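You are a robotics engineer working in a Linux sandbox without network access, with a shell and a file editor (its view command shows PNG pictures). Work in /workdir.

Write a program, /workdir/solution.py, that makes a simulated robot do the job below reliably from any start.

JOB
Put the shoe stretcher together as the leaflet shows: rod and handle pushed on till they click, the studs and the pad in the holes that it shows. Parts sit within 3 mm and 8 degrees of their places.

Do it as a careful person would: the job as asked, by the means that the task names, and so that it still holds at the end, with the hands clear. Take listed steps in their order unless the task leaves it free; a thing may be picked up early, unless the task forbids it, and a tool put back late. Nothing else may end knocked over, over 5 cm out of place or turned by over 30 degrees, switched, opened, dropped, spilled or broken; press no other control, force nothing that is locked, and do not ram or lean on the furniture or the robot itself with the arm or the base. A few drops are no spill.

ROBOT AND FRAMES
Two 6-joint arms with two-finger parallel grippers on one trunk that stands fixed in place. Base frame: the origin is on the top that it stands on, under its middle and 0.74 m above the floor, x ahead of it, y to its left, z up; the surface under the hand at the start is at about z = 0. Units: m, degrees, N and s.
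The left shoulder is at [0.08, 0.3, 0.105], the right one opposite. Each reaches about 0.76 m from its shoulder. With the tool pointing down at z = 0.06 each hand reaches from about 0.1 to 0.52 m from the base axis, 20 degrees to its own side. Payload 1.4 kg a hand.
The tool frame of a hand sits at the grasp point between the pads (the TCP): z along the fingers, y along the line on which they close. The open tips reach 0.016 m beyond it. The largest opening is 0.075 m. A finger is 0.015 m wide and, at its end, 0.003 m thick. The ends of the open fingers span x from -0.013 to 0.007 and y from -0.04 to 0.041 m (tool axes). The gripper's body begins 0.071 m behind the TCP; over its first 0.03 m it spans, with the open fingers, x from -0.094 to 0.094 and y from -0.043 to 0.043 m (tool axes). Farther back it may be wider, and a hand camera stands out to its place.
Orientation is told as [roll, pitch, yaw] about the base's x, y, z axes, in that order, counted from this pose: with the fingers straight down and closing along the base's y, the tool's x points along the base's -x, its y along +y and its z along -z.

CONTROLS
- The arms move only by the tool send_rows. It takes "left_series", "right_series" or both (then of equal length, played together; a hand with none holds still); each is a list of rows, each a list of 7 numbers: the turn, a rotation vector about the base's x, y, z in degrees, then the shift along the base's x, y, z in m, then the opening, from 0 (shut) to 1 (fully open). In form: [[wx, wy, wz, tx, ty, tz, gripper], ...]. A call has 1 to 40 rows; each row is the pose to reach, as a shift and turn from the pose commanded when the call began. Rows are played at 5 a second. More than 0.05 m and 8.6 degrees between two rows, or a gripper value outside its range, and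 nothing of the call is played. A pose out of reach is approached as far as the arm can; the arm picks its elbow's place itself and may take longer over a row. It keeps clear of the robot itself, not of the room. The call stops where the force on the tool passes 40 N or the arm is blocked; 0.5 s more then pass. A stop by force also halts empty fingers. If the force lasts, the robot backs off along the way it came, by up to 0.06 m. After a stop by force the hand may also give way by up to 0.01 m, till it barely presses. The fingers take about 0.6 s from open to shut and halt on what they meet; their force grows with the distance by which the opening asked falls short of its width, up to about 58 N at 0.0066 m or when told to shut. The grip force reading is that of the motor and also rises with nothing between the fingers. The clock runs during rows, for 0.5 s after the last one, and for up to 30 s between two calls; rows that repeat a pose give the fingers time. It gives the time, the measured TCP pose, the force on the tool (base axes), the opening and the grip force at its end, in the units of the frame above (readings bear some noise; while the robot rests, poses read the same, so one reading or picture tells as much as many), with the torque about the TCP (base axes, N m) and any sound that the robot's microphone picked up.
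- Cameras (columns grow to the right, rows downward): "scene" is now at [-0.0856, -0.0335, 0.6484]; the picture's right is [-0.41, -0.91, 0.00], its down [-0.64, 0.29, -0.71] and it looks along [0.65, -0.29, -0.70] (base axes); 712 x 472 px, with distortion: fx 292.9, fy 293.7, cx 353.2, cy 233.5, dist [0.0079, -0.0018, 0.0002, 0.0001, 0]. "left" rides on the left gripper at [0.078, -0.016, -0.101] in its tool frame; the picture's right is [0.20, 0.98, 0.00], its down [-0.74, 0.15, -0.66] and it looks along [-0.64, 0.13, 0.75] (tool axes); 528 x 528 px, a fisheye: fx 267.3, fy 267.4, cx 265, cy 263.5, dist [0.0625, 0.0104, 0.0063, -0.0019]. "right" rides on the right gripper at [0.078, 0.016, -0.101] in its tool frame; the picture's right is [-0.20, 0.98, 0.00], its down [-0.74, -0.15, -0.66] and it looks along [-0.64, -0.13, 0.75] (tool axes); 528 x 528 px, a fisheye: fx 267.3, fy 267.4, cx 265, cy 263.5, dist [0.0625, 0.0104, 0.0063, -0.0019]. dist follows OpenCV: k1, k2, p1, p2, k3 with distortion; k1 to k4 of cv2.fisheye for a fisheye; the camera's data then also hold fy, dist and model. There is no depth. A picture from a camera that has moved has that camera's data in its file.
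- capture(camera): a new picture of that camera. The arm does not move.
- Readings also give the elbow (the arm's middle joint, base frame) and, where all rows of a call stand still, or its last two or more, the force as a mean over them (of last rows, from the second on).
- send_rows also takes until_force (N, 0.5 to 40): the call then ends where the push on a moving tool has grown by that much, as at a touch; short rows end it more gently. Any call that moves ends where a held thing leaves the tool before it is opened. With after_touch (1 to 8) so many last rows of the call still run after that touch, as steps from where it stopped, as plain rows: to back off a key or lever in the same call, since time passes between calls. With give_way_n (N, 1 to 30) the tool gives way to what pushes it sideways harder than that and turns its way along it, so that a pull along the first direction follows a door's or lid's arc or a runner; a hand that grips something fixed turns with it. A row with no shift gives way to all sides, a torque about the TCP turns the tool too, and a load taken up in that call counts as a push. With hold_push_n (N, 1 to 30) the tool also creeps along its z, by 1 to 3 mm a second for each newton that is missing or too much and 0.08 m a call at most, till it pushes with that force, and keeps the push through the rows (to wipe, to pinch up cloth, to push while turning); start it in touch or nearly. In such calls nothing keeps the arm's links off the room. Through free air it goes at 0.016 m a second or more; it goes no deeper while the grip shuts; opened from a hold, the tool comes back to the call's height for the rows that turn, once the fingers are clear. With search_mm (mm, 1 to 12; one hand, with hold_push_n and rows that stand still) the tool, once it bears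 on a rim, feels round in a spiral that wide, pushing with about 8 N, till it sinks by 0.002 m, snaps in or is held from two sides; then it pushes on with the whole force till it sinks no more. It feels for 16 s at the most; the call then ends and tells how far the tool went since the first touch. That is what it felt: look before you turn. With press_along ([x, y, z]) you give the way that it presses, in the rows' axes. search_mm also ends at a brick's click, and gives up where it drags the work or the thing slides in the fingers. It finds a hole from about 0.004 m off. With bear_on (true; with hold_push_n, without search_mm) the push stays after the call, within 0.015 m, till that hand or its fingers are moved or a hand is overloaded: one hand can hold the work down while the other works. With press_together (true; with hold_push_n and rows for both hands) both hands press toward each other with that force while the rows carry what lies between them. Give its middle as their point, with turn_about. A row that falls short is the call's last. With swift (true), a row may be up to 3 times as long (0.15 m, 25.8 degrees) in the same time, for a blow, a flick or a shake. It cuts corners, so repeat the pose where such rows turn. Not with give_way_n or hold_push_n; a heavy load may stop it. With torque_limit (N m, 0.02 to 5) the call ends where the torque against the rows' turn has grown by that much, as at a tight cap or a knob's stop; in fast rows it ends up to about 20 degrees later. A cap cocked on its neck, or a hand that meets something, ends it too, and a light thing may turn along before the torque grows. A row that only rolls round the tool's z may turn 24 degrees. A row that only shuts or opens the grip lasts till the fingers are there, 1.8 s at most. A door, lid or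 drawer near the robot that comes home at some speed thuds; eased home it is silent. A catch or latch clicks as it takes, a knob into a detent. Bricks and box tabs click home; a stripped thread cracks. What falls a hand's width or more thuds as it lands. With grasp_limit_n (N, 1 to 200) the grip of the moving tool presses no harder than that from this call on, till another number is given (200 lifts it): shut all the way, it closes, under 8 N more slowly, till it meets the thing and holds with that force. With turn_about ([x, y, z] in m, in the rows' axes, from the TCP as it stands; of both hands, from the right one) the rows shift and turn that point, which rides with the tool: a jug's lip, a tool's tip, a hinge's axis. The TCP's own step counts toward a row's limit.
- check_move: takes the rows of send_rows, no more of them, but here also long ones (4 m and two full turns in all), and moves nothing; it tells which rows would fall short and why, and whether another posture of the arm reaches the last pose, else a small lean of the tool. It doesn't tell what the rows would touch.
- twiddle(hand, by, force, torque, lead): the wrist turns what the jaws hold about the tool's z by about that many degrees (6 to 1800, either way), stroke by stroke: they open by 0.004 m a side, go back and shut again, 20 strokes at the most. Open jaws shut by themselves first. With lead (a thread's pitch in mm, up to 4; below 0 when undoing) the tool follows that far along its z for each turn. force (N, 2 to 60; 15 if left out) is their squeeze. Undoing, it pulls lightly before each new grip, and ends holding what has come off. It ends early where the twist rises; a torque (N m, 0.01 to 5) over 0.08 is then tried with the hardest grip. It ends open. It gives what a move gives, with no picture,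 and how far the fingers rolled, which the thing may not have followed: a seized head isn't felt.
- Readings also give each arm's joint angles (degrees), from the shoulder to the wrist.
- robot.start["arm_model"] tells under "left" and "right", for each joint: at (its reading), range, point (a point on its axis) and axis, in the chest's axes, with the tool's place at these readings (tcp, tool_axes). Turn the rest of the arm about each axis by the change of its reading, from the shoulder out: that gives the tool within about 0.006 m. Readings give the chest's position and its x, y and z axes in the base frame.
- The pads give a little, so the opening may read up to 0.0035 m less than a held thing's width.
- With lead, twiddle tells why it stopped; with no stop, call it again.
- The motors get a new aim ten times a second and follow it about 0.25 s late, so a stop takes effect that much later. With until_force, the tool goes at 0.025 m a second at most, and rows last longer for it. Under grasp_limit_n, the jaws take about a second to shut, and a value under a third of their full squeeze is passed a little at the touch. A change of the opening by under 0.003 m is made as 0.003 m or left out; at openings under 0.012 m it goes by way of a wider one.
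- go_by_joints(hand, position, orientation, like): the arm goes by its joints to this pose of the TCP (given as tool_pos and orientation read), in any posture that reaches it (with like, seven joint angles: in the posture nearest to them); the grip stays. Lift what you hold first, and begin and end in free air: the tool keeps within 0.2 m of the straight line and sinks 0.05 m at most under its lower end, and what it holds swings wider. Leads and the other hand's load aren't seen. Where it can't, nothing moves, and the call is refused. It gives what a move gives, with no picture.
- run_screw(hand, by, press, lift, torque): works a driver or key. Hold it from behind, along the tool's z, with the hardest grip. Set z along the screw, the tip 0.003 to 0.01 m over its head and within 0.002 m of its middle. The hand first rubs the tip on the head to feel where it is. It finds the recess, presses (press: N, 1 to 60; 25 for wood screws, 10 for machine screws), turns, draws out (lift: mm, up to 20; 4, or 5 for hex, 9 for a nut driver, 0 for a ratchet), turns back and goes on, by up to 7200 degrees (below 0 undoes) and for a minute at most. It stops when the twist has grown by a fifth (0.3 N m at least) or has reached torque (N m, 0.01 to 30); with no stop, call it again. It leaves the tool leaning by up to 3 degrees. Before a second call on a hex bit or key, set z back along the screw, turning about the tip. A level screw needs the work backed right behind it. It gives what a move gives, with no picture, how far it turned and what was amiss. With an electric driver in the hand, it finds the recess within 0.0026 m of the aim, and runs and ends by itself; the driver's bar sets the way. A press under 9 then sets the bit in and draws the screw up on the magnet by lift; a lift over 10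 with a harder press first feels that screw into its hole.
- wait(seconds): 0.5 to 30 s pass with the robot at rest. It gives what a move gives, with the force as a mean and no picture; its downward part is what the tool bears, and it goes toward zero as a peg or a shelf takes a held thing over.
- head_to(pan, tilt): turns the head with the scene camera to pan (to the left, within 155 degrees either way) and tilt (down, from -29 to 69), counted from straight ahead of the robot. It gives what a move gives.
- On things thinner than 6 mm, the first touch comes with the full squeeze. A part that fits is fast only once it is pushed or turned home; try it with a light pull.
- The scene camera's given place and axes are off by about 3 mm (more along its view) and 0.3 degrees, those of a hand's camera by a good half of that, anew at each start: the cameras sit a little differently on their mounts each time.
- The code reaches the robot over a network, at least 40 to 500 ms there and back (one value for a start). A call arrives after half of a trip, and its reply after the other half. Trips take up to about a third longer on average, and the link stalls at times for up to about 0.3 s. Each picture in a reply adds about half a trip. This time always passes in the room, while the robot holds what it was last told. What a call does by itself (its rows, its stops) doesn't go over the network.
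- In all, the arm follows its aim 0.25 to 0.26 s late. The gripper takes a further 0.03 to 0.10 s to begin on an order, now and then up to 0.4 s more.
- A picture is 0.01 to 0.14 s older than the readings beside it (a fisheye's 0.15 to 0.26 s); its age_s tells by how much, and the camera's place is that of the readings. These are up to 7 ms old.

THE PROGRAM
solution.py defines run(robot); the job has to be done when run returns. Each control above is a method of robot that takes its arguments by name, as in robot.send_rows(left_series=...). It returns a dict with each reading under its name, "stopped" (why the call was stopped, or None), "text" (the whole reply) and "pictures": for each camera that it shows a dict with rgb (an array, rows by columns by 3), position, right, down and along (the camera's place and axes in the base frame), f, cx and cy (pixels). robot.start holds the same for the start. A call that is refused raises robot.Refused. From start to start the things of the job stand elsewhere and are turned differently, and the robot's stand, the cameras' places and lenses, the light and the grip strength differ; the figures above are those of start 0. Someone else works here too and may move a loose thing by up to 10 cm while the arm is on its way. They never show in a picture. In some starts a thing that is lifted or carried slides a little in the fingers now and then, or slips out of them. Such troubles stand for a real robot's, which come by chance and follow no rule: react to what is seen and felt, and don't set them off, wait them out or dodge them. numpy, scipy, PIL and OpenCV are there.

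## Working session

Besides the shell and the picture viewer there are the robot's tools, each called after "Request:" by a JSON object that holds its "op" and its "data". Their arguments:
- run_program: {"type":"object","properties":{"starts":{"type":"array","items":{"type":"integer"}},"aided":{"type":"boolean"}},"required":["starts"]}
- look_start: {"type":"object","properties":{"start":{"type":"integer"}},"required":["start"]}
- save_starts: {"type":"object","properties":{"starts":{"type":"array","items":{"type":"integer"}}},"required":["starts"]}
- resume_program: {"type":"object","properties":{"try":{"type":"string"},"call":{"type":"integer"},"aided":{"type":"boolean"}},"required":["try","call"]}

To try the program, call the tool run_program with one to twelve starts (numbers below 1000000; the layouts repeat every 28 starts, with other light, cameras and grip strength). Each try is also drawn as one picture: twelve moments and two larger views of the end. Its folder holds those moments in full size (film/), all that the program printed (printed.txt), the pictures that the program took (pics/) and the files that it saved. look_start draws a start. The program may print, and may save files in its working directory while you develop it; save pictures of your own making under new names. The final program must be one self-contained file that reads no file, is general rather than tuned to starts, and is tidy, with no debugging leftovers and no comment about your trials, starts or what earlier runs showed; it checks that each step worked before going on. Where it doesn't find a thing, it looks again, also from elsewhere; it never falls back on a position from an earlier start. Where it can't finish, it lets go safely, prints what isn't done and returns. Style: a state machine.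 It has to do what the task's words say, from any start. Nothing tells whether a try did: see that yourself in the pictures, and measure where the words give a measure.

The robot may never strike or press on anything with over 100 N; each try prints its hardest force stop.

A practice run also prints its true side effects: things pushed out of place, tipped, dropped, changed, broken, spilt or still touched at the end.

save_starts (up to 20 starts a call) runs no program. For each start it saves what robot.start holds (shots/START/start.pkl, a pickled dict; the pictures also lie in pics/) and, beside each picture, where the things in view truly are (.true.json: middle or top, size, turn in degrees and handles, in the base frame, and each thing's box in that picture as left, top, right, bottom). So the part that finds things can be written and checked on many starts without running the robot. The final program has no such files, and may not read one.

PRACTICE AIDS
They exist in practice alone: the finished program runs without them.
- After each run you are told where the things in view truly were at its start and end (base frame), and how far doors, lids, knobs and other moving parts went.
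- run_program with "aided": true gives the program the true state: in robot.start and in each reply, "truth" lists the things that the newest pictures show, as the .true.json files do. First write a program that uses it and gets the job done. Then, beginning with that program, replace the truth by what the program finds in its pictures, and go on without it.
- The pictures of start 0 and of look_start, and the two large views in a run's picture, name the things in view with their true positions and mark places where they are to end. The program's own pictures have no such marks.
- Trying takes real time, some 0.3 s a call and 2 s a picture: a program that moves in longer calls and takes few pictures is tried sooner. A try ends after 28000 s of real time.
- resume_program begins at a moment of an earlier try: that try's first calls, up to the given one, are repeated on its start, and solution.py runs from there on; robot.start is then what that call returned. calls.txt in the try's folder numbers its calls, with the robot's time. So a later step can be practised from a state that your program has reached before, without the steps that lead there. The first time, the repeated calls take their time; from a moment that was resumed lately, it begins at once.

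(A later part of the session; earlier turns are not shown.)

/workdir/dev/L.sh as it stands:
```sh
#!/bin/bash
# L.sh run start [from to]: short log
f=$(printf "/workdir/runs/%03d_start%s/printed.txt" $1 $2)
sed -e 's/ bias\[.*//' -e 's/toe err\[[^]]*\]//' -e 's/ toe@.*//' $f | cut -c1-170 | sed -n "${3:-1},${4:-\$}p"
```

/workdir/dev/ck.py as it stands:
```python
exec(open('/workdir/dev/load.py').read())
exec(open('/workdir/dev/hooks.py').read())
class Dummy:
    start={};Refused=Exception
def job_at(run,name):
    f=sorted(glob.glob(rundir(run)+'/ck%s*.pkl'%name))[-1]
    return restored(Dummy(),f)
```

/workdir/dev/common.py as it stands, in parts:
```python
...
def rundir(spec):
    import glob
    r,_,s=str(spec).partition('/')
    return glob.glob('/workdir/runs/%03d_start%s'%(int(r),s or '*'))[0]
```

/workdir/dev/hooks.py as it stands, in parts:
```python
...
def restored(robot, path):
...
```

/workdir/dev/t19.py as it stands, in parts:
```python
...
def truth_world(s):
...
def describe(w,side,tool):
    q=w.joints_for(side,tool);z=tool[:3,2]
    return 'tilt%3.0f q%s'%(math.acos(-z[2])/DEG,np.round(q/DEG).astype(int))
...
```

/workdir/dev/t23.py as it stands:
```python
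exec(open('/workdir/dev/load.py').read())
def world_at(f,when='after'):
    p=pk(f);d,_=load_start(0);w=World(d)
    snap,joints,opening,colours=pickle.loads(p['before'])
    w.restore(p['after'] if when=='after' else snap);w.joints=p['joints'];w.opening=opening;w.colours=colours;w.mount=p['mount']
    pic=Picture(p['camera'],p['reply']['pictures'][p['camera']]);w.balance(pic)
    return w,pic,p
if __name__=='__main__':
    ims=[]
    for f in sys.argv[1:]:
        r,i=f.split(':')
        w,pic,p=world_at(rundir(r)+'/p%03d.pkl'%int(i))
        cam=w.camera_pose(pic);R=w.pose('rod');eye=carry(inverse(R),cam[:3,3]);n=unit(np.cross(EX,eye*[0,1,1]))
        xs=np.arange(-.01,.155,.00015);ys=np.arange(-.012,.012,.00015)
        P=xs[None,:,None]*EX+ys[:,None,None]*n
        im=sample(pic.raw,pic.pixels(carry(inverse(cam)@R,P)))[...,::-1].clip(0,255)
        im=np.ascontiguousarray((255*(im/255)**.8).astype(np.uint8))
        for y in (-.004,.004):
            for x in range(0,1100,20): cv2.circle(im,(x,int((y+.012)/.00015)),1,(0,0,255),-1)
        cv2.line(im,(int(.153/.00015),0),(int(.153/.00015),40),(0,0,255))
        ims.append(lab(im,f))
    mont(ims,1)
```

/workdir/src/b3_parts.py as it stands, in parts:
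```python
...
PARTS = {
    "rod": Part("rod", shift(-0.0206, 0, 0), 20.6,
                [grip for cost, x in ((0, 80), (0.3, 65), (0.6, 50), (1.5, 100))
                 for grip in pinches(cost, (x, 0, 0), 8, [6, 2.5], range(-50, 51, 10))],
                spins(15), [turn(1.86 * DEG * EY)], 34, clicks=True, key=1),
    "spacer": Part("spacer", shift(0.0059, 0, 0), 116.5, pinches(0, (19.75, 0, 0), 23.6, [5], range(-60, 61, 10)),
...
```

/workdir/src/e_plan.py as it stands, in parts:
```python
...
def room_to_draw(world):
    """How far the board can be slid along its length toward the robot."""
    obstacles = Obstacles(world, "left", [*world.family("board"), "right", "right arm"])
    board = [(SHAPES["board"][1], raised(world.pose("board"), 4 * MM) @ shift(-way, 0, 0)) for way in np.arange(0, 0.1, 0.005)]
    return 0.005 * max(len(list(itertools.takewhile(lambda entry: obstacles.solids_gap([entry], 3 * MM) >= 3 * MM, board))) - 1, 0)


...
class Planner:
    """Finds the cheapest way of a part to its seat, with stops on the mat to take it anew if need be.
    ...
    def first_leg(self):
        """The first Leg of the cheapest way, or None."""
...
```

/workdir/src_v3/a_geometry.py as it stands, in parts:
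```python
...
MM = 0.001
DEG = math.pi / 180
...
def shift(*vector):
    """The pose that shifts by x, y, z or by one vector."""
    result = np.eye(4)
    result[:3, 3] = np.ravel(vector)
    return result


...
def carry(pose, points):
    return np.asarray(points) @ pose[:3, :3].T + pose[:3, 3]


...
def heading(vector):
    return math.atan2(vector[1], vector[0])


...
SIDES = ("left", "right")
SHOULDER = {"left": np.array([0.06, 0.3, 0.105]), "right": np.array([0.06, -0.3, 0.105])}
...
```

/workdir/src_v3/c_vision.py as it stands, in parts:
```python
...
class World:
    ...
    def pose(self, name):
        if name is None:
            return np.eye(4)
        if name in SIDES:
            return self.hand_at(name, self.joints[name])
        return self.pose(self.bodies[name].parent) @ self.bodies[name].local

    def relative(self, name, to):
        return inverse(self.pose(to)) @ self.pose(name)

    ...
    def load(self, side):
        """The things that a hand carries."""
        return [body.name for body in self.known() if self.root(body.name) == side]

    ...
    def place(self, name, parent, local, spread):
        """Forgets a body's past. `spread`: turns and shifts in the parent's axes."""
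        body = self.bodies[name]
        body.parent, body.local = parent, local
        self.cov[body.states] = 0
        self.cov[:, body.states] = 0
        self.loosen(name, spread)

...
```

View /workdir/v/a.png

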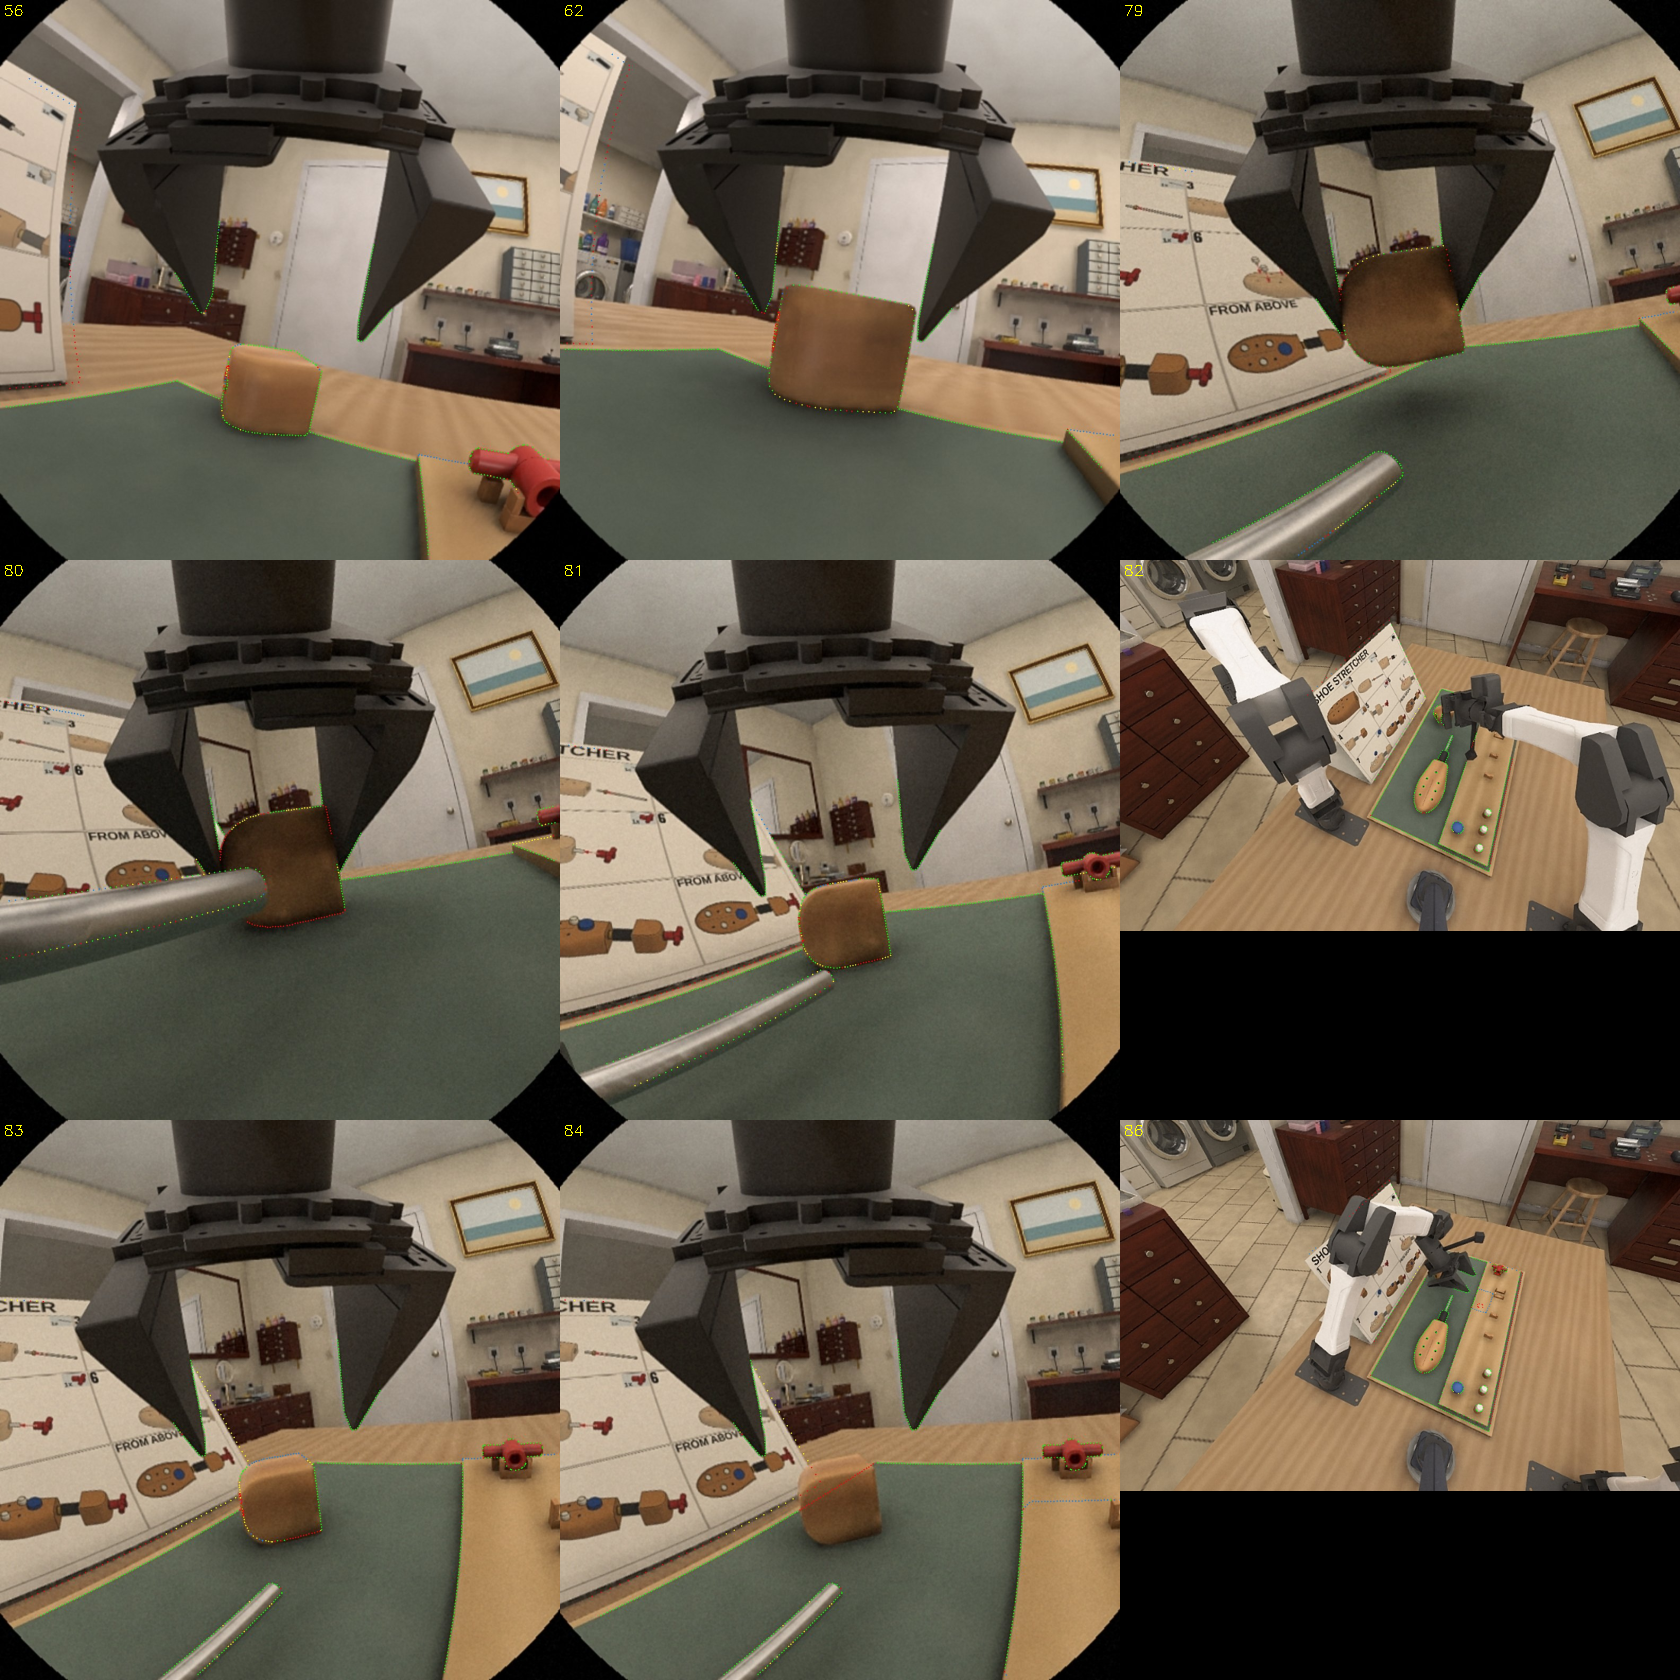

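```bash
cd /workdir && sed -n 95,196p src/a_geometry.py; cat > dev/t50.py <<'E'
exec(open('dev/t19.py').read().split("if __name__")[0])
for s in range(28):
    w=truth_world(s); B=w.pose('board'); h=w.relative('heel','board'); c=carry(h,[.027,0,0]); hc=carry(w.pose('heel'),[.027,0,0]); ha=carry(w.pose('handle'),[.026,0,0])
    print(s,'board',B[:2,3]/MM,'%.0f'%(heading(B[:3,0])/DEG),'heel',c[:2]/MM,'%.0f'%(heading(h[:3,0])/DEG),'dist',[round(np.linalg.norm((hc-SHOULDER[x])[:2])/MM) for x in SIDES],'handle',[round(np.linalg.norm((ha-SHOULDER[x])[:2])/MM) for x in SIDES],'draw %.0f'%(room_to_draw(w)/MM))
E
python3 dev/t50.py
```

```text
    return np.concatenate([np.broadcast_to(degrees, 3) * DEG, np.broadcast_to(millimetres, 3) * MM])


def heading(vector):
    return math.atan2(vector[1], vector[0])


def angle_between(a, b):
    return math.acos(np.clip(unit(a) @ unit(b), -1, 1))


# ---------------------------------------------------------------- arm kinematics

SIDES = ("left", "right")
SHOULDER = {"left": np.array([0.06, 0.3, 0.105]), "right": np.array([0.06, -0.3, 0.105])}
SHOULDER_OUT, UPPER_ARM, FOREARM, WRIST = 0.02, 0.264, 0.25224, 0.074
ELBOW_STRAIGHT = 13.76 * DEG
TOOL_OFFSET = np.array([0.044, 0, 0.1663])
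JOINT_LOW = np.array([-148, -88, 14, -88, -88, -118]) * DEG
JOINT_HIGH = np.array([148, 118, 175, 88, 88, 118]) * DEG
STIFFNESS = np.array([80.0, 80, 80, 10, 10, 10])  # N m per radian that a joint lies off its aim
FINGERS_DOWN = np.diag([-1.0, 1, -1, 1])
MAX_OPENING = 0.075


class Chain:
    """An arm at given joint angles: a point on each joint's axis, the axes and the tool's pose."""

    def __init__(self, side, q):
        out = np.array([math.cos(q[0]), math.sin(q[0]), 0])
        across = np.array([-out[1], out[0], 0])

        def slope(angle):
            return out * math.sin(angle) + EZ * math.cos(angle)

        pitch = q[1] + q[2] + q[3]
        shoulder = SHOULDER[side] + SHOULDER_OUT * out
        elbow = shoulder + UPPER_ARM * slope(q[1])
        wrist = elbow + FOREARM * slope(q[1] + q[2] - ELBOW_STRAIGHT)
        centre = wrist + WRIST * slope(pitch)
        swing = slope(pitch + math.pi / 2)
        z_axis = slope(pitch) * math.cos(q[4]) - across * math.sin(q[4])
        y_axis = across * math.cos(q[4]) + slope(pitch) * math.sin(q[4])
        cos, sin = math.cos(q[5]), math.sin(q[5])
        self.tool = np.eye(4)
        self.tool[:3, :3] = np.array([swing * cos + y_axis * sin, y_axis * cos - swing * sin, z_axis]).T
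        self.tool[:3, 3] = centre + self.tool[:3, :3] @ TOOL_OFFSET
        self.points = np.array([SHOULDER[side], shoulder, elbow, wrist, centre, centre])
        self.axes = np.array([EZ, across, across, across, swing, z_axis])

    def twists(self):
        return np.vstack([self.axes.T, np.cross(self.points, self.axes).T])

    def torques(self, force, point):
        """The joint torques that exert `force` at `point`."""
        return np.cross(self.axes, point - self.points) @ force

    def weight_torques(self):
        """The torques that the arm's own weight puts on its joints."""
        masses = ((1.5, self.points[1:3].mean(0), 2), (1.0, self.points[2:4].mean(0), 3),
                  (0.9, self.points[4], 4), (0.8, carry(self.tool, [-0.035, 0, -0.1]), 6))
        return sum(self.torques(-9.81 * kg * EZ, at) * (np.arange(6) < n) for kg, at, n in masses)


def solve_joints(side, tools):
    """The joint angles for one tool pose or many, whatever their limits; NaN beyond the arm's length."""
    axes = tools[..., :3, :3]
    x, y, z = np.moveaxis(tools[..., :3, 3] - axes @ TOOL_OFFSET - SHOULDER[side], -1, 0)
    q0 = np.arctan2(y, x)
    cos, sin = np.cos(q0)[..., None], np.sin(q0)[..., None]
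    outward, across = cos * axes[..., 0, :] + sin * axes[..., 1, :], cos * axes[..., 1, :] - sin * axes[..., 0, :]
    pitch = (np.arctan2(outward[..., 2], axes[..., 2, 2]) + 0.5) % (2 * math.pi) - 0.5
    out, up = np.hypot(x, y) - SHOULDER_OUT - WRIST * np.sin(pitch), z - WRIST * np.cos(pitch)
    bend = (out * out + up * up - UPPER_ARM ** 2 - FOREARM ** 2) / (2 * UPPER_ARM * FOREARM)
    bend = np.arccos(np.where(np.abs(bend) <= 1, bend, np.nan))
    q1 = np.arctan2(out, up) - np.arctan2(FOREARM * np.sin(bend), UPPER_ARM + FOREARM * np.cos(bend))
    q2 = bend + ELBOW_STRAIGHT
    return np.stack([q0, q1, q2, pitch - q1 - q2, np.arcsin(np.clip(-across[..., 2], -1, 1)),
                     np.arctan2(across[..., 0], across[..., 1])], axis=-1)


def joint_room(q):
    """How far each joint is from its nearer limit (below 0: beyond it, or out of reach)."""
    return np.nan_to_num(np.minimum(q - JOINT_LOW, JOINT_HIGH - q), nan=-math.pi)


def read_tool(reply, side):
    pose = shift(reply[side + "_tool_pos"])
    pose[:3, :3] = Rotation.from_euler("xyz", reply[side + "_orientation"], degrees=True).as_matrix()
    return pose @ FINGERS_DOWN


def read_joints(reply, side):
    """The joint angles; the tool's pose gives them more finely, except with a stretched elbow."""
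    q = np.delete(np.array(reply[side + "_joint angles"], float), 2) * DEG
    q[4] -= math.pi / 2
    if side == "left":
        q[[0, 4, 5]] *= -1
    fine = solve_joints(side, read_tool(reply, side))
    return fine if np.abs(fine - q).max() < 1.0 * DEG else q


0 board [ 446. -302.] -45 heel [250.61  53.32] -35 dist [954, 617] handle [974, 558] draw 95
1 board [ 427. -172.] -50 heel [258.26  55.39] -158 dist [856, 576] handle [851, 482] draw 70
2 board [ 347. -219.] -47 heel [278.89  91.78] 178 dist [856, 548] handle [852, 429] draw 35
3 board [ 300. -350.] -90 heel [276.85  46.48] -73 dist [970, 435] handle [913, 341] draw 95
4 board [500.  50.] 0 heel [223.65  67.35] -45 dist [688, 784] handle [761, 741] draw 95
5 board [ 389. -106.] -45 heel [279.68  35.73] -48 dist [800, 552] handle [779, 453] draw 0
6 board [ 424. -212.] -45 heel [225.98  92.93] 54 dist [845, 590] handle [886, 506] draw 90
7 board [488.  19.] -7 heel [285.52  81.75] -129 dist [759, 809] handle [769, 699] draw 95
8 board [ 456. -178.] -45 heel [268.87  64.11] -110 dist [887, 632] handle [876, 529] draw 95
9 board [ 467. -319.] -44 heel [222.64  86.78] -164 dist [948, 637] handle [999, 587] draw 95
10 board [ 389. -177.] -45 heel [254.75  33.48] 112 dist [828, 534] handle [837, 463] draw 40
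11 board [ 421. -205.] -45 heel [268.44  80.12] -154 dist [881, 609] handle [878, 501] draw 80
12 board [500.  50.] 0 heel [234.5  40. ] 0 dist [706, 779] handle [761, 741] draw 95
13 board [ 390. -254.] -47 heel [270.69  79.87] -46 dist [903, 581] handle [903, 482] draw 90
14 board [476.  16.] -7 heel [252.62  96.38] 172 dist [713, 778] handle [760, 686] draw 95
15 board [ 385. -242.] -44 heel [267.57  16.05] 85 dist [890, 541] handle [891, 482] draw 85
16 board [ 407. -194.] -44 heel [290.82 106.97] 53 dist [884, 631] handle [862, 488] draw 65
17 board [ 300. -340.] -90 heel [240.82  97.47] -69 dist [943, 439] handle [903, 332] draw 95
18 board [ 389. -247.] -45 heel [222.49  88.82] -60 dist [844, 551] handle [897, 484] draw 90
19 board [ 424. -283.] -45 heel [222.08  68.38] -95 dist [896, 577] handle [946, 530] draw 95
20 board [400.  50.] 0 heel [283.88 115.51] 76 dist [638, 778] handle [672, 649] draw 0
21 board [ 454. -310.] -44 heel [266.84  25.13] -171 dist [984, 629] handle [985, 571] draw 95
22 board [ 376. -248.] -48 heel [249.42  96.91] -32 dist [869, 559] handle [891, 464] draw 75
23 board [ 464. -192.] -48 heel [270.93  19.36] 98 dist [907, 605] handle [890, 530] draw 95
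24 board [ 300. -350.] -90 heel [261.53  71.83] 20 dist [963, 441] handle [913, 341] draw 95
25 board [400.  50.] 0 heel [287.31  75.61] 128 dist [651, 758] handle [672, 649] draw 0
26 board [ 450. -322.] -46 heel [254.18  92.77] 173 dist [974, 649] handle [993, 568] draw 95
27 board [400.  50.] 0 heel [273.46  60.81] 158 dist [642, 738] handle [672, 649] draw 0
```

```bash
cd /workdir && cat dev/t35.py dev/t36.py dev/blame.py | cut -c1-260
```

```text
exec(open('/workdir/dev/t23.py').read().split("if __name__")[0])
name=sys.argv[1];ims=[]
for f in sys.argv[2:]:
    r,i=f.split(':')
    w,pic,p=world_at(rundir(r)+'/p%03d.pkl'%int(i))
    cam=w.camera_pose(pic)
    c=carry(w.pose(name),SHAPES[name][0].centre);r=SHAPES[name][0].radius*2
    V=frame(np.cross(c-cam[:3,3],EZ),c-cam[:3,3],c)
    g=np.linspace(-r,r,300);P=carry(V,np.stack([*np.meshgrid(g,g),np.zeros((300,300))],-1))
    px=pic.pixels(carry(inverse(cam),P))
    im=sample(pic.raw,px)[...,::-1].clip(0,255)
    ims.append(lab((255*(im/255)**.8).astype(np.uint8),f))
    for col in (SHAPES[name][0].colour,):
        m=sample(pic.mask(col),px);ims.append(lab(np.repeat((255*m).astype(np.uint8)[...,None],3,-1),col))
    print(f)
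    for k in range(3): print('  ',['red','blue','light'][k],np.round(sample(np.ascontiguousarray(pic.tones[k]),px)[40:270:14,150],2).tolist().__repr__().replace('0000000','')[:0],' '.join('%5.2f'%v for v in sample(np.ascontiguousarray(pic.tones[k]),px)[40:270:
mont(ims,4)
exec(open('/workdir/dev/t23.py').read().split("if __name__")[0])
# overlay crop + mask of a colour
name,col=sys.argv[1:3];ims=[]
for f in sys.argv[3:]:
    r,i=f.split(':')
    w,pic,p=world_at(rundir(r)+'/p%03d.pkl'%int(i))
    cam=w.camera_pose(pic)
    pts=np.vstack([carry(w.pose(name),s.corners) for s in SHAPES[name]]);px=pic.pixels(carry(inverse(cam),pts))
    px=px[pic.shows(px,0)]
    c=(px.min(0)+px.max(0))/2;h=int(max(np.ptp(px,axis=0).max()/2+20,40))
    o=overlay(w,pic,k=2,show=())
    if pic.fisheye:o=o[::-1,::-1]
    m=cv2.resize(np.repeat((255*pic.mask(col)).astype(np.uint8)[...,None],3,-1),None,fx=2,fy=2)
    for im in (o,m):
        im=cv2.getRectSubPix(np.ascontiguousarray(im),(4*h,4*h),(2*c[0],2*c[1]))
        im=cv2.resize(im,(400,400),interpolation=cv2.INTER_AREA if h>100 else cv2.INTER_LINEAR)
        ims.append(lab(np.ascontiguousarray(im[::-1,::-1] if pic.fisheye else im),f))
    print(f,w.colours[pic.camera])
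mont(ims,4)
def blame(w,side,tool,opening,ignore,extra=()):
    q=w.joints_for(side,tool)
    if joint_room(q).min()<JOINT_MARGIN: return 'joint%d'%joint_room(q).argmin(),-1
    own=[(n,s,tool@p) for n,(s,p) in zip(['tip','root','tip','root','palm','neck','cam'],hand_solids(side,opening))]+[('limb',s,p) for s,p in arm_solids(w.true_chain(side,q))[2:]]
    oth=[(n,s,p) for n,s,p in w.placed_solids() if s.opaque and n not in ignore+(side,side+' arm',OTHER[side],OTHER[side]+' arm')]+[('fix',s,np.eye(4)) for s in (TABLE,*STAND)]+[('holder',s,p) for s,p in extra]
    r=min((min(s2.clearance(carry(inverse(p2)@p,s.probes)).min(),s.clearance(carry(inverse(p)@p2,s2.probes)).min())-s.margin-s2.margin,n+'-'+n2) for n,s,p in own for n2,s2,p2 in oth)
    return r[1],r[0]
```

```bash
cd /workdir && python3 dev/t35.py heel 26/25:80 26/25:83 && cp v/a.png v/b.png && python3 dev/t36.py heel beech 26/25:80 26/25:83 26/25:62 26/25:79
```

```text
26/25:80
   red   0.18  0.20  0.19  0.18  0.26  0.41  0.46  0.48  0.47  0.44  0.41  0.43  0.01  0.02  0.01  0.01 -0.00
   blue  -0.05 -0.05 -0.05 -0.05 -0.10 -0.44 -0.45 -0.34 -0.38 -0.34 -0.31 -0.36 -0.05 -0.02 -0.00 -0.01  0.01
   light   0.22  0.17  0.21  0.17 -0.09 -0.76 -0.78 -0.63 -0.62 -0.48 -0.44 -0.58 -0.79 -0.41 -0.29 -0.22 -0.27
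26/25:83
   red   0.65  0.69  0.31  0.31  0.34  0.39  0.42  0.45  0.46  0.44  0.43  0.41  0.39  0.04  0.02  0.02  0.01
   blue  -0.06 -0.03 -0.15 -0.18 -0.20 -0.23 -0.36 -0.36 -0.33 -0.31 -0.36 -0.38 -0.37  0.02  0.00 -0.00 -0.01
   light  -1.24 -1.25  0.26  0.21  0.29  0.23 -0.04 -0.25 -0.40 -0.39 -0.37 -0.38 -0.82 -0.41 -0.20 -0.12 -0.12
26/25:80 (array([83.01, 88.59, 74.13], dtype=float32), 1.0147034411809412)
26/25:83 (array([91.64, 97.85, 81.82], dtype=float32), 0.9980993640649016)
26/25:62 (array([85.16, 91.03, 78.65], dtype=float32), 0.9817266021628942)
26/25:79 (array([86.89, 92.56, 77.54], dtype=float32), 1.0147034411809412)
```

View /workdir/v/a.png

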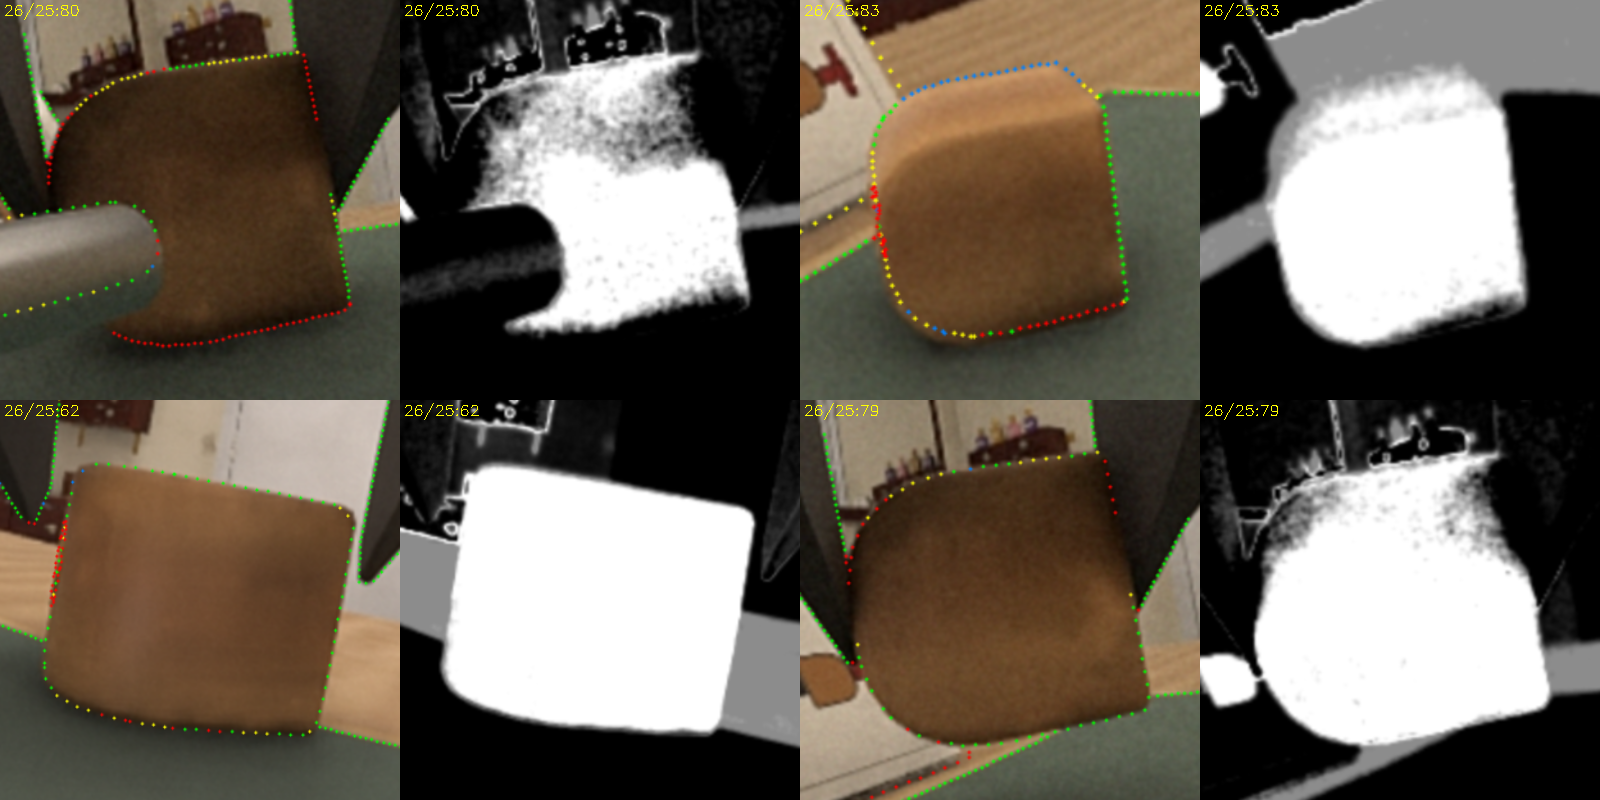

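```bash
cd /workdir && SHOW=heel,handle python3 dev/t19.py 20 25 27 2>&1 | cut -c1-200; cat dev/t40.py | cut -c1-220
```

```text
    heel left c 0.9 g 1.7 [27.2  0.  11. ] tilt 50 q[-12  50  60  18   2   1] at [0.28 0.09] yaw 76
    heel left c 0.8 g 1.7 [27.2  0.  11. ] tilt 50 q[-15   7 126  -4  11  10] at [0.06 0.09] yaw 60
    heel left c 0.3 g 0.0 [20.  0.  2.] tilt 20 q[-22  35  74  67 -20 -82] at [0.06 0.09] yaw 60
    heel left c 0.1 g 0.0 [20.  0.  2.] tilt 20 q[-33  21  97  44 -11 -32] at [-0.02  0.04] yaw 0
      fork tilt 30 q[79 28 90 54 29 77]
    handle right c 1.7 g 0.5 [25.75  0.    0.  ] tilt 50 q[30 59 45 28 22 20] at [ 0.22 -0.07] yaw 0
    handle right c 1.9 g 0.5 [25.75  0.    0.  ] tilt 50 q[38 59 48 23 18 16] at [0.17 0.02] yaw 15
    handle left c 1.3 g 0.5 [25.75  0.    0.  ] tilt 40 q[-28  53  53  41 -26 -36] at [0.17 0.02] yaw 15
    handle left c 3.3 g 0.5 [25.75  0.    0.  ] tilt 40 q[-33  18 107  18 -21 -27] at [0.03 0.04] yaw 0
      fork tilt 30 q[79 28 90 54 29 77]
== 20 yaw 0 heel 76: rod 2.5 r (1s) spacer 5.5 rl (1s) heel 6.9 ll (1s) handle 12.2 rl (1s) stud1 0.0 l (0s) stud2 0.0 l (0s) stud3 0.1 l (0s) pad 0.0 l (0s)
    heel left c 2.0 g 4.2 [24.  0. 12.] tilt 55 q[-23  60  42  28 -32 -26] at [0.3  0.05] yaw 128
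    heel left c 1.8 g 4.2 [24.  0. 12.] tilt 55 q[-17  -9 145 -12  15  10] at [-0.01  0.08] yaw 75
    heel left c 0.1 g 0.2 [10.  0.  2.] tilt 10 q[-23  23  93  65 -10 -98] at [-0.01  0.08] yaw 75
    heel left c 0.2 g 0.2 [10.  0.  2.] tilt 10 q[-32  27  88  56  -5 -31] at [-0.02  0.04] yaw 0
      fork tilt 30 q[79 28 90 54 29 77]
    handle right c 1.7 g 0.5 [25.75  0.    0.  ] tilt 50 q[30 59 45 28 22 20] at [ 0.22 -0.07] yaw 0
    handle right c 1.9 g 0.5 [25.75  0.    0.  ] tilt 50 q[38 59 48 23 18 16] at [0.17 0.02] yaw 15
    handle left c 1.3 g 0.5 [25.75  0.    0.  ] tilt 40 q[-28  53  53  41 -26 -36] at [0.17 0.02] yaw 15
    handle left c 3.3 g 0.5 [25.75  0.    0.  ] tilt 40 q[-33  18 107  18 -21 -27] at [0.03 0.04] yaw 0
      fork tilt 30 q[79 28 90 54 29 77]
== 25 yaw 0 heel 128: rod 2.5 r (1s) spacer 5.5 rl (1s) heel 11.5 ll (1s) handle 12.2 rl (1s) stud1 0.0 l (0s) stud2 0.0 l (0s) stud3 0.1 l (0s) pad 0.0 l (0s)
    heel left c 2.2 g 1.5 [20.  0. 13.] tilt 45 q[-16  60  37  36   4   4] at [0.3  0.05] yaw 158
    heel left c 0.8 g 1.5 [20.  0. 13.] tilt 45 q[-36  16 106  48 -44 -77] at [0.02 0.13] yaw -135
    heel left c 0.6 g 0.0 [20.  0.  2.] tilt 10 q[-23  23  93  67   9 112] at [0.02 0.13] yaw -135
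    heel left c 0.4 g 0.0 [20.  0.  2.] tilt 10 q[-31  28  85  57  -5 -31] at [-0.02  0.04] yaw 0
      fork tilt 30 q[79 28 90 54 29 77]
    handle right c 1.7 g 0.5 [25.75  0.    0.  ] tilt 50 q[30 59 45 28 22 20] at [ 0.22 -0.07] yaw 0
    handle right c 1.9 g 0.5 [25.75  0.    0.  ] tilt 50 q[38 59 48 23 18 16] at [0.17 0.02] yaw 15
    handle left c 1.3 g 0.5 [25.75  0.    0.  ] tilt 40 q[-28  53  53  41 -26 -36] at [0.17 0.02] yaw 15
    handle left c 3.3 g 0.5 [25.75  0.    0.  ] tilt 40 q[-33  18 107  18 -21 -27] at [0.03 0.04] yaw 0
      fork tilt 30 q[79 28 90 54 29 77]
== 27 yaw 0 heel 158: rod 2.5 r (1s) spacer 5.5 rl (1s) heel 8.5 ll (1s) handle 12.2 rl (1s) stud1 0.0 l (0s) stud2 0.0 l (0s) stud3 0.1 l (0s) pad 0.0 l (0s)
# why is there no room: t40 start part table [PULL]
exec(open('dev/t19.py').read().split("if __name__")[0])
def blame(w,side,tool,opening,ignore,extra=()):
    q=w.joints_for(side,tool)
    if joint_room(q).min()<JOINT_MARGIN: return 'joint%d'%joint_room(q).argmin(),-1
    own=[(n,s,tool@p) for n,(s,p) in zip(['tip','root','tip','root','palm','neck','cam'],hand_solids(side,opening))]+[('limb',s,p) for s,p in arm_solids(w.true_chain(side,q))[2:]]
    oth=[(n,s,p) for n,s,p in w.placed_solids() if s.opaque and n not in ignore+(side,side+' arm',OTHER[side],OTHER[side]+' arm')]+[('fix',s,np.eye(4)) for s in (TABLE,*STAND)]+[('holder',s,p) for s,p in extra]
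    r=min((min(s2.clearance(carry(inverse(p2)@p,s.probes)).min(),s.clearance(carry(inverse(p)@p2,s2.probes)).min())-s.margin-s2.margin,n+'-'+n2) for n,s,p in own for n2,s2,p2 in oth)
    return r[1],r[0]
if __name__=='__main__':
  s=int(sys.argv[1]);n=sys.argv[2]
  w=truth_world(s);b=w.bodies['board'];b.local=b.local@shift(-float(os.environ.get('PULL',0)),0,0)
  for k in PARTS:
    if k==n: break
    w.place(k,'toe',PARTS[k].seat,[0]*6)
  p=Planner(w,n);tb=getattr(p,sys.argv[3])
  print(s,n,'forks',[k for k in SIDES if p.forks[k] is not None],'heel yaw',heading(w.pose('heel')[:3,0])/DEG,w.pose('heel')[:2,3])
  for k in np.argsort(tb.costs.ravel())[:int(os.environ.get('N',8))]:
    i,j=np.unravel_index(k,tb.costs.shape)
    if not np.isfinite(tb.costs[i,j]): break
    side,g=tb.holds[j];tools=tb.sweep(tb.poses[i]@g.tool)
    q=w.joints_for(side,tools[0]);lean=lean_for(w,side,q,-p.seat[:3,0],p.seat[:3,3])
    Fmax=max([f for f in range(0,60) if bearable(q,f*lean)],default=0)
    print(side,'%.1f'%tb.costs[i,j],g.point/MM,describe(w,side,tools[0]),'Fmax',Fmax,['%s %.0f'%(a,b/MM) for a,b in [blame(w,side,t,g.opening(0.016),(n,),p.holder_solids(side)) for t in tools]])
```

```bash
cd /workdir && dev/L.sh 26 20 | grep -v exert | awk '/PLAN handle/{f=1} f' | head -30; cat > dev/t51.py <<'E'
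exec(open('/workdir/dev/ck.py').read())
np.set_printoptions(precision=1)
for r in ('26/20','26/25','26/4','26/7','26/3','26/9'):
    f=sorted(glob.glob(rundir(r)+'/ck*PLAN.pkl'))[-1];job,st=restored(Dummy(),f);w=job.world
    print(r,'board',w.pose('board')[:3,3]/MM)
    for s in SIDES:
        e=w.errors[w.states[s]];print('  ',s,'off',e[:6]/DEG,'sag',e[6:12]*1e3,'foot',e[12:15]/MM,'seat',e[21:24]/DEG,e[24:27]/MM)
E
python3 dev/t51.py
```

```text
PLAN handle [call 225, 979 s, clock 490]
   plan cost 11.2
      right c 2.7 g 0.5 [25.8  0.   0. ] tilt 50 q [29 65 33 37 22 17] at [222.6 -75.6] yaw 0
      right c 1.2 g 0.5 [25.8  0.   0. ] tilt 50 q [ 45  52  63  18 -11 -12] at [61.9 95.9] yaw 60
      left c 0.6 g 0.5 [25.8  0.   0. ] tilt 30 q [-24  39  74  66 -30 -83] at [61.9 95.9] yaw 60
      left c 2.7 g 0.5 [25.8  0.   0. ] tilt 30 q [-30  26  93  38 -16 -29] at [29.6 48.1] yaw 3
MAKE_ROOM handle [call 225, 980 s, clock 490]
TAKE handle [call 230, 996 s, clock 507]
  look 88 [234] r rack 0.73/54 handle 1.00/80 | handle err[7.8 -0. -0. ]  miss[-7. 0.7 -66.2]
  look 89 [236] r handle 0.89/90 | handle err[7.7 -0.1 -0. ]  miss[3.9 0.7 -33.3]
  look 90 [238] r rack 0.74/35 handle 0.90/96 | handle err[7.7 -0. 0. ]  miss[-4.6 -0.7 -20.8]
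  look 91 [240] r handle 0.76/101 | handle err[8. 0.1 0. ]  miss[1.4 -0. -0. ]
  TROUBLE the right hand can't reach its goal
   closed 52.9 for 53.6
RECOVER handle [call 241, 1019 s, clock 530]
CHOOSE handle [call 241, 1019 s, clock 530]
PLAN handle [call 241, 1019 s, clock 530]
   plan cost inf
  TROUBLE the handle is out of reach
RECOVER handle [call 241, 1021 s, clock 530]
CHOOSE handle [call 241, 1021 s, clock 530]
PLAN handle [call 241, 1021 s, clock 530]
   plan cost inf
  TROUBLE the handle is out of reach
RECOVER handle [call 241, 1022 s, clock 530]
CHOOSE handle [call 241, 1022 s, clock 530]
PLAN handle [call 241, 1022 s, clock 530]
   plan cost inf
  TROUBLE the handle is out of reach
RECOVER handle [call 241, 1023 s, clock 530]
26/20 board [408.4  50.9   9. ]
   left off [ 0.3 -0.5  0.2 -3.3  0.4  0.9] sag [0.  0.2 0.8 1.6 8.8 0. ] foot [-5.9 -0.7  0.4] seat [-0.1 -0.1  0.2] [-1.9  1.8 -2.7]
   right off [ 0.   0.2  0.  -2.8  0.2  2.7] sag [ 0.  -0.1  0.3  0.5 13.6  0. ] foot [-5.2 -2.7 -0.5] seat [-0.1  0.2  0. ] [-1.8 -0.9  0.1]
26/25 board [409.3  48.7   9. ]
   left off [ 0.8 -0.8  0.5 -2.4  2.5 -0.5] sag [0.  0.5 0.7 2.8 9.4 0. ] foot [ 0.5  0.4 -0.5] seat [-0.   0.2 -0.2] [0.2 1.4 3.6]
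   right off [-0.6  0.1  0.3 -2.9 -1.2 -2. ] sag [ 0.  -0.2  0.1 -0.5  7.2  0. ] foot [-4.9 -0.4 -0.9] seat [-0.1  0.1 -0.1] [-0.9 -0.8  0.4]
26/4 board [406.   48.6   9. ]
   left off [-0.3  0.1  0.5 -1.8 -1.2  0.2] sag [ 0.  -0.6  0.6  3.5  3.7  0. ] foot [-6.1 -2.4  1.2] seat [-0.3 -0.4  0.2] [ 2.3 -1.  -1.9]
   right off [-0.3  0.2 -0.   2.1 -0.9  1.6] sag [ 0.   0.2  0.4  2.  18.2  0. ] foot [ 7.  -3.8 -1.9] seat [-0.2  0.1 -0.2] [ 0.7 -1.7 -4.2]
26/7 board [395.4  30.    9. ]
   left off [-0.2 -0.6 -0.3 -2.8 -1.  -1.2] sag [ 0.   0.6  0.7  3.8 12.6  0. ] foot [-9.   0.6 -0.2] seat [ 0.1 -0.   0.2] [ 1.8 -1.2 -0.7]
   right off [-0.3  0.2  0.2 -0.5 -1.2 -1.4] sag [ 0.   0.   0.1  1.9 18.6  0. ] foot [ 2.6 -1.3 -0.2] seat [ 0.   0.1 -0.1] [ 1.9 -2.5 -3.9]
26/3 board [ 297.3 -353.1    9. ]
   left off [ 1.  -0.2 -0.3  2.2  1.2 -0.9] sag [ 0.   0.9  1.  10.6 10.1  0. ] foot [ 5.3 -0.7 -1.5] seat [ 0.  -0.   0.1] [1.  0.6 1.6]
   right off [ 0.1 -1.   0.7 -1.   0.3 -3.4] sag [ 0.   1.4  1.2 10.8  2.5  0. ] foot [-1.6 -0.5  1.9] seat [ 0.2 -0.1  0. ] [1.5 0.7 0.7]
26/9 board [ 468.8 -318.6    9. ]
   left off [ 0.2 -0.7  0.6 -1.2 -0.1 -1.7] sag [0.  0.8 0.9 7.1 7.8 0. ] foot [-1.8  1.3 -1.9] seat [-0.1  0.1  0.1] [1.  2.5 0.8]
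   right off [ 0.5 -1.2  0.4 -0.1  1.1 -2.5] sag [0.  1.  0.9 4.2 7.  0. ] foot [ 3.1  2.1 -1.1] seat [-0.3  0.7 -0.3] [-1.9 -0.3  3.5]
```

```bash
cd /workdir && cat > dev/t52.py <<'E'
exec(open('dev/t19.py').read().split("if __name__")[0])
OUT=float(os.environ.get('OUT',.016));RACK=float(os.environ.get('RACK',0))
for s in map(int,sys.argv[1:]):
    w=truth_world(s)
    if s in (4,7,12,14): b=w.bodies['board'];b.local=b.local@shift(-.095,0,0)
    for side in SIDES: w.errors[w.states[side]][w.FOOT]=-OUT*w.pose('board')[:3,0]
    row=['== %d:'%s]
    for n in list(PARTS)[:4]:
        if n=='handle': b=w.bodies['rack'];b.local=b.local@shift(-RACK,0,0)
        if n in ('heel','handle'):
            p=Planner(w,n);leg=p.first_leg()
            row.append('%s %.1f %s'%(n,p.cost,''.join(p.holds[e[2]][0][0] for e in p.entries[::2]) if leg else '-'))
            if leg:
                tb,pl,h=p.entries[0];side,g=p.holds[h]
                row.append('(%s ex %.0f %s)'%(g.point/MM,g.excess/MM,describe(w,side,tb.poses[pl]@g.tool)))
        w.place(n,'toe',PARTS[n].seat,[0]*6)
    print(' '.join(row),flush=True)
E
python3 dev/t52.py 20 25 27 4 7 12 14 9 21 26 8 16 0 & RACK=.03 OUT=.022 python3 dev/t52.py 20 25 27 4 7 12 14 > /tmp/b.txt; wait; cat /tmp/b.txt
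```

```text
== 20: heel 7.6 ll ([27.2  0.  11. ] ex 0 tilt 50 q[-11  55  51  22   2   2]) handle inf -
== 25: heel 13.0 ll ([24.  0. 12.] ex 9 tilt 60 q[-23  61  45  20 -34 -23]) handle inf -
== 27: heel 10.1 lll ([30.  0.  2.] ex 0 tilt 50 q[-16  55  52  21   5   4]) handle inf -
== 4: heel 2.3 l ([20.  0.  2.] ex 0 tilt 40 q[-13  56  44  43  20  26]) handle inf -
== 7: heel 8.2 ll ([27.2  0.  11. ] ex 0 tilt 60 q[-13  61  45  16  28  18]) handle 9.7 rr ([25.75  0.    0.  ] ex 0 tilt 45 q[26 58 43 37 22 24])
== 12: heel 3.7 l ([20.  0.  2.] ex 0 tilt 40 q[-22  62  34  45 -14 -18]) handle inf -
== 14: heel 9.2 ll ([30.  0.  2.] ex 0 tilt 40 q[-20  62  34  42  -3  -4]) handle 4.5 r ([25.75  0.    0.  ] ex 0 tilt 40 q[25 60 36 47 20 26])
== 9: heel 11.1 rrr ([30.  0.  2.] ex 0 tilt 50 q[-7 55 52 23 16 14]) handle 3.2 r ([25.75  0.    0.  ] ex 0 tilt 40 q[-22  51  54  35  14  17])
== 21: heel 10.8 rrr ([30.  0.  2.] ex 0 tilt 50 q[-13  53  56  21  16  14]) handle 2.4 r ([25.75  0.    0.  ] ex 0 tilt 35 q[-23  53  49  44  12  18])
== 26: heel 10.8 rr ([24.  0. 12.] ex 9 tilt 55 q[-20  63  38  29 -29 -23]) handle 2.2 r ([25.75  0.    0.  ] ex 0 tilt 35 q[-25  52  51  42  12  18])
== 8: heel 12.2 rrr ([30.  0.  2.] ex 0 tilt 50 q[ -8  57  47  29 -25 -23]) handle 0.8 r ([25.75  0.    0.  ] ex 0 tilt 35 q[-8 43 66 40 20 31])
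== 16: heel 2.8 r ([20.  0. 13.] ex 0 tilt 45 q[ -5  56  46  33 -10 -10]) handle 0.4 r ([25.75  0.    0.  ] ex 0 tilt 25 q[-13  40  68  49  13  28])
== 0: heel 5.8 rr ([27.2  0.  11. ] ex 0 tilt 55 q[-19  48  66  13 -24 -18]) handle 2.0 r ([25.75  0.    0.  ] ex 0 tilt 35 q[-22  49  57  40  13  19])
== 20: heel 7.8 ll ([27.2  0.  11. ] ex 0 tilt 55 q[-11  52  60  11   2   2]) handle 10.5 rl ([25.75  0.    0.  ] ex 0 tilt 50 q[30 56 50 26 23 21])
== 25: heel 13.5 ll ([24.  0. 12.] ex 9 tilt 60 q[-22  63  40  22 -34 -23]) handle 10.5 rl ([25.75  0.    0.  ] ex 0 tilt 50 q[30 56 50 26 23 21])
== 27: heel 10.3 lll ([30.  0.  2.] ex 0 tilt 50 q[-15  57  48  23   5   4]) handle 10.5 rl ([25.75  0.    0.  ] ex 0 tilt 50 q[30 56 50 26 23 21])
== 4: heel 2.5 l ([20.  0.  2.] ex 0 tilt 40 q[-13  59  39  45  20  26]) handle 10.8 rl ([25.75  0.    0.  ] ex 0 tilt 50 q[30 58 47 27 23 20])
== 7: heel 8.7 ll ([27.2  0.  11. ] ex 0 tilt 60 q[-13  64  39  19  28  18]) handle 5.1 r ([25.75  0.    0.  ] ex 0 tilt 40 q[26 57 43 44 21 27])
== 12: heel 2.8 l ([20.  0. 13.] ex 0 tilt 45 q[-23  56  46  34 -16 -17]) handle 10.8 rl ([25.75  0.    0.  ] ex 0 tilt 50 q[30 58 47 27 23 20])
== 14: heel 10.1 lll ([30.  0.  2.] ex 0 tilt 50 q[-20  50  61  16  -4  -3]) handle 3.5 r ([25.75  0.    0.  ] ex 0 tilt 40 q[26 52 52 40 21 27])
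```

```bash
cd /workdir && cat > dev/t53.py <<'E'
import glob,pickle,sys,numpy as np,os
np.set_printoptions(suppress=True,precision=0)
N=dict(toe='toe block',heel='heel block',rod='stretcher rod',spacer='spacer',handle='handle',pad='instep pad',rack='rack',board='board',leaflet='leaflet')
for d in sorted(glob.glob('runs/0%s_start*'%sys.argv[1])):
    last={};out=[]
    for f in sorted(glob.glob(d+'/p[0-9]*.pkl')):
        try:p=pickle.load(open(f,'rb'))
        except Exception as e: break
        if 'reply' not in p: break
        T=p['reply'].get('truth') or []
        for k,v in N.items():
            t=[x for x in T if v in x['name']]
            if not t: continue
            c=np.array(t[0]['centre'])*1e3
            if k in last and np.linalg.norm(c-last[k][0])>7 and p.get('name')!=k and last[k][1]!=k: out.append('%s %s %s(%s)'%(f[-7:-4],k,c-last[k][0],p.get('name')))
            last[k]=(c,p.get('name'))
    print(d[5:],'; '.join(out)[:400])
E
python3 dev/t53.py '2[3-6]'; du -sh runs; df -h /workdir | tail -1
```

```text
023_start13 
023_start17 
023_start22 023 toe [-5.  6.  0.](rod)
024_start20 
024_start4 
024_start7 
025_start1 
025_start13 
025_start20 027 toe [16. -6.  3.](rod)
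025_start25 
025_start4 012 toe [-97.  -1.   0.](rod); 012 heel [-97.   5.   0.](rod); 012 spacer [-94.   4.   0.](rod); 012 handle [-95.   6.   0.](rod); 012 pad [-95.  -3.   0.](rod); 012 rack [-95.   1.   0.](rod); 012 board [-96.   1.   0.](rod)
025_start7 016 toe [-91.   9.   0.](rod); 016 heel [-91.  20.   0.](rod); 016 spacer [-87.  16.   0.](rod); 016 handle [-86.  18.   0.](rod); 016 pad [-88.   7.   0.](rod); 016 rack [-87.  13.   0.](rod); 016 board [-90.  13.   0.](rod); 034 toe [11. -4.  0.](rod); 040 toe [30. -4.  2.](rod)
026_start20 
026_start25 
026_start3 
026_start4 012 toe [-94.  -4.   0.](rod); 012 heel [-95.   6.   0.](rod); 012 spacer [-91.   3.   0.](rod); 012 handle [-91.   6.   0.](rod); 012 pad [-92.  -6.   0.](rod); 012 rack [-91.   0.   0.](rod); 012 board [-93.   0.   0.](rod); 175 heel [99.  1.  0.](toe); 175 spacer [99.  2.  0.](toe); 175 handle [99.  1.  0.](toe); 175 pad [99.  1.  0.](toe); 175 rack [99.  1.  0.](toe); 175 board [99.  1.  0.](t
026_start7 016 toe [-98.   8.   0.](rod); 016 heel [-98.  18.   0.](rod); 016 spacer [-94.  14.   0.](rod); 016 handle [-93.  17.   0.](rod); 016 pad [-95.   5.   0.](rod); 016 rack [-94.  11.   0.](rod); 016 board [-97.  11.   0.](rod); 211 heel [ 97. -12.   0.](toe); 211 spacer [ 96. -12.   0.](toe); 211 handle [ 96. -11.   0.](toe); 211 pad [ 97. -12.   0.](toe); 211 rack [ 96. -11.   0.](toe); 211 board 
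026_start9 039 toe [  9. -10.   1.](rod); 041 toe [ 8. -7.  0.](rod); 042 toe [ 8. -8.  0.](rod); 043 toe [ 8. -5.  0.](rod); 045 toe [-9.  9.  0.](rod); 088 toe [ 4. -2. 18.](rod); 090 toe [-11. -48.  -3.](rod); 091 toe [ 1.  0. -9.](rod); 124 toe [-64.  64.   0.](rod); 124 heel [-61.  61.   0.](rod); 124 spacer [-61.  61.   0.](rod); 124 handle [-60.  61.   0.](rod); 124 pad [-63.  63.   0.](rod); 124 rack
3.8G	runs
/dev/vda        252G  5.4G   76G   7% /
```

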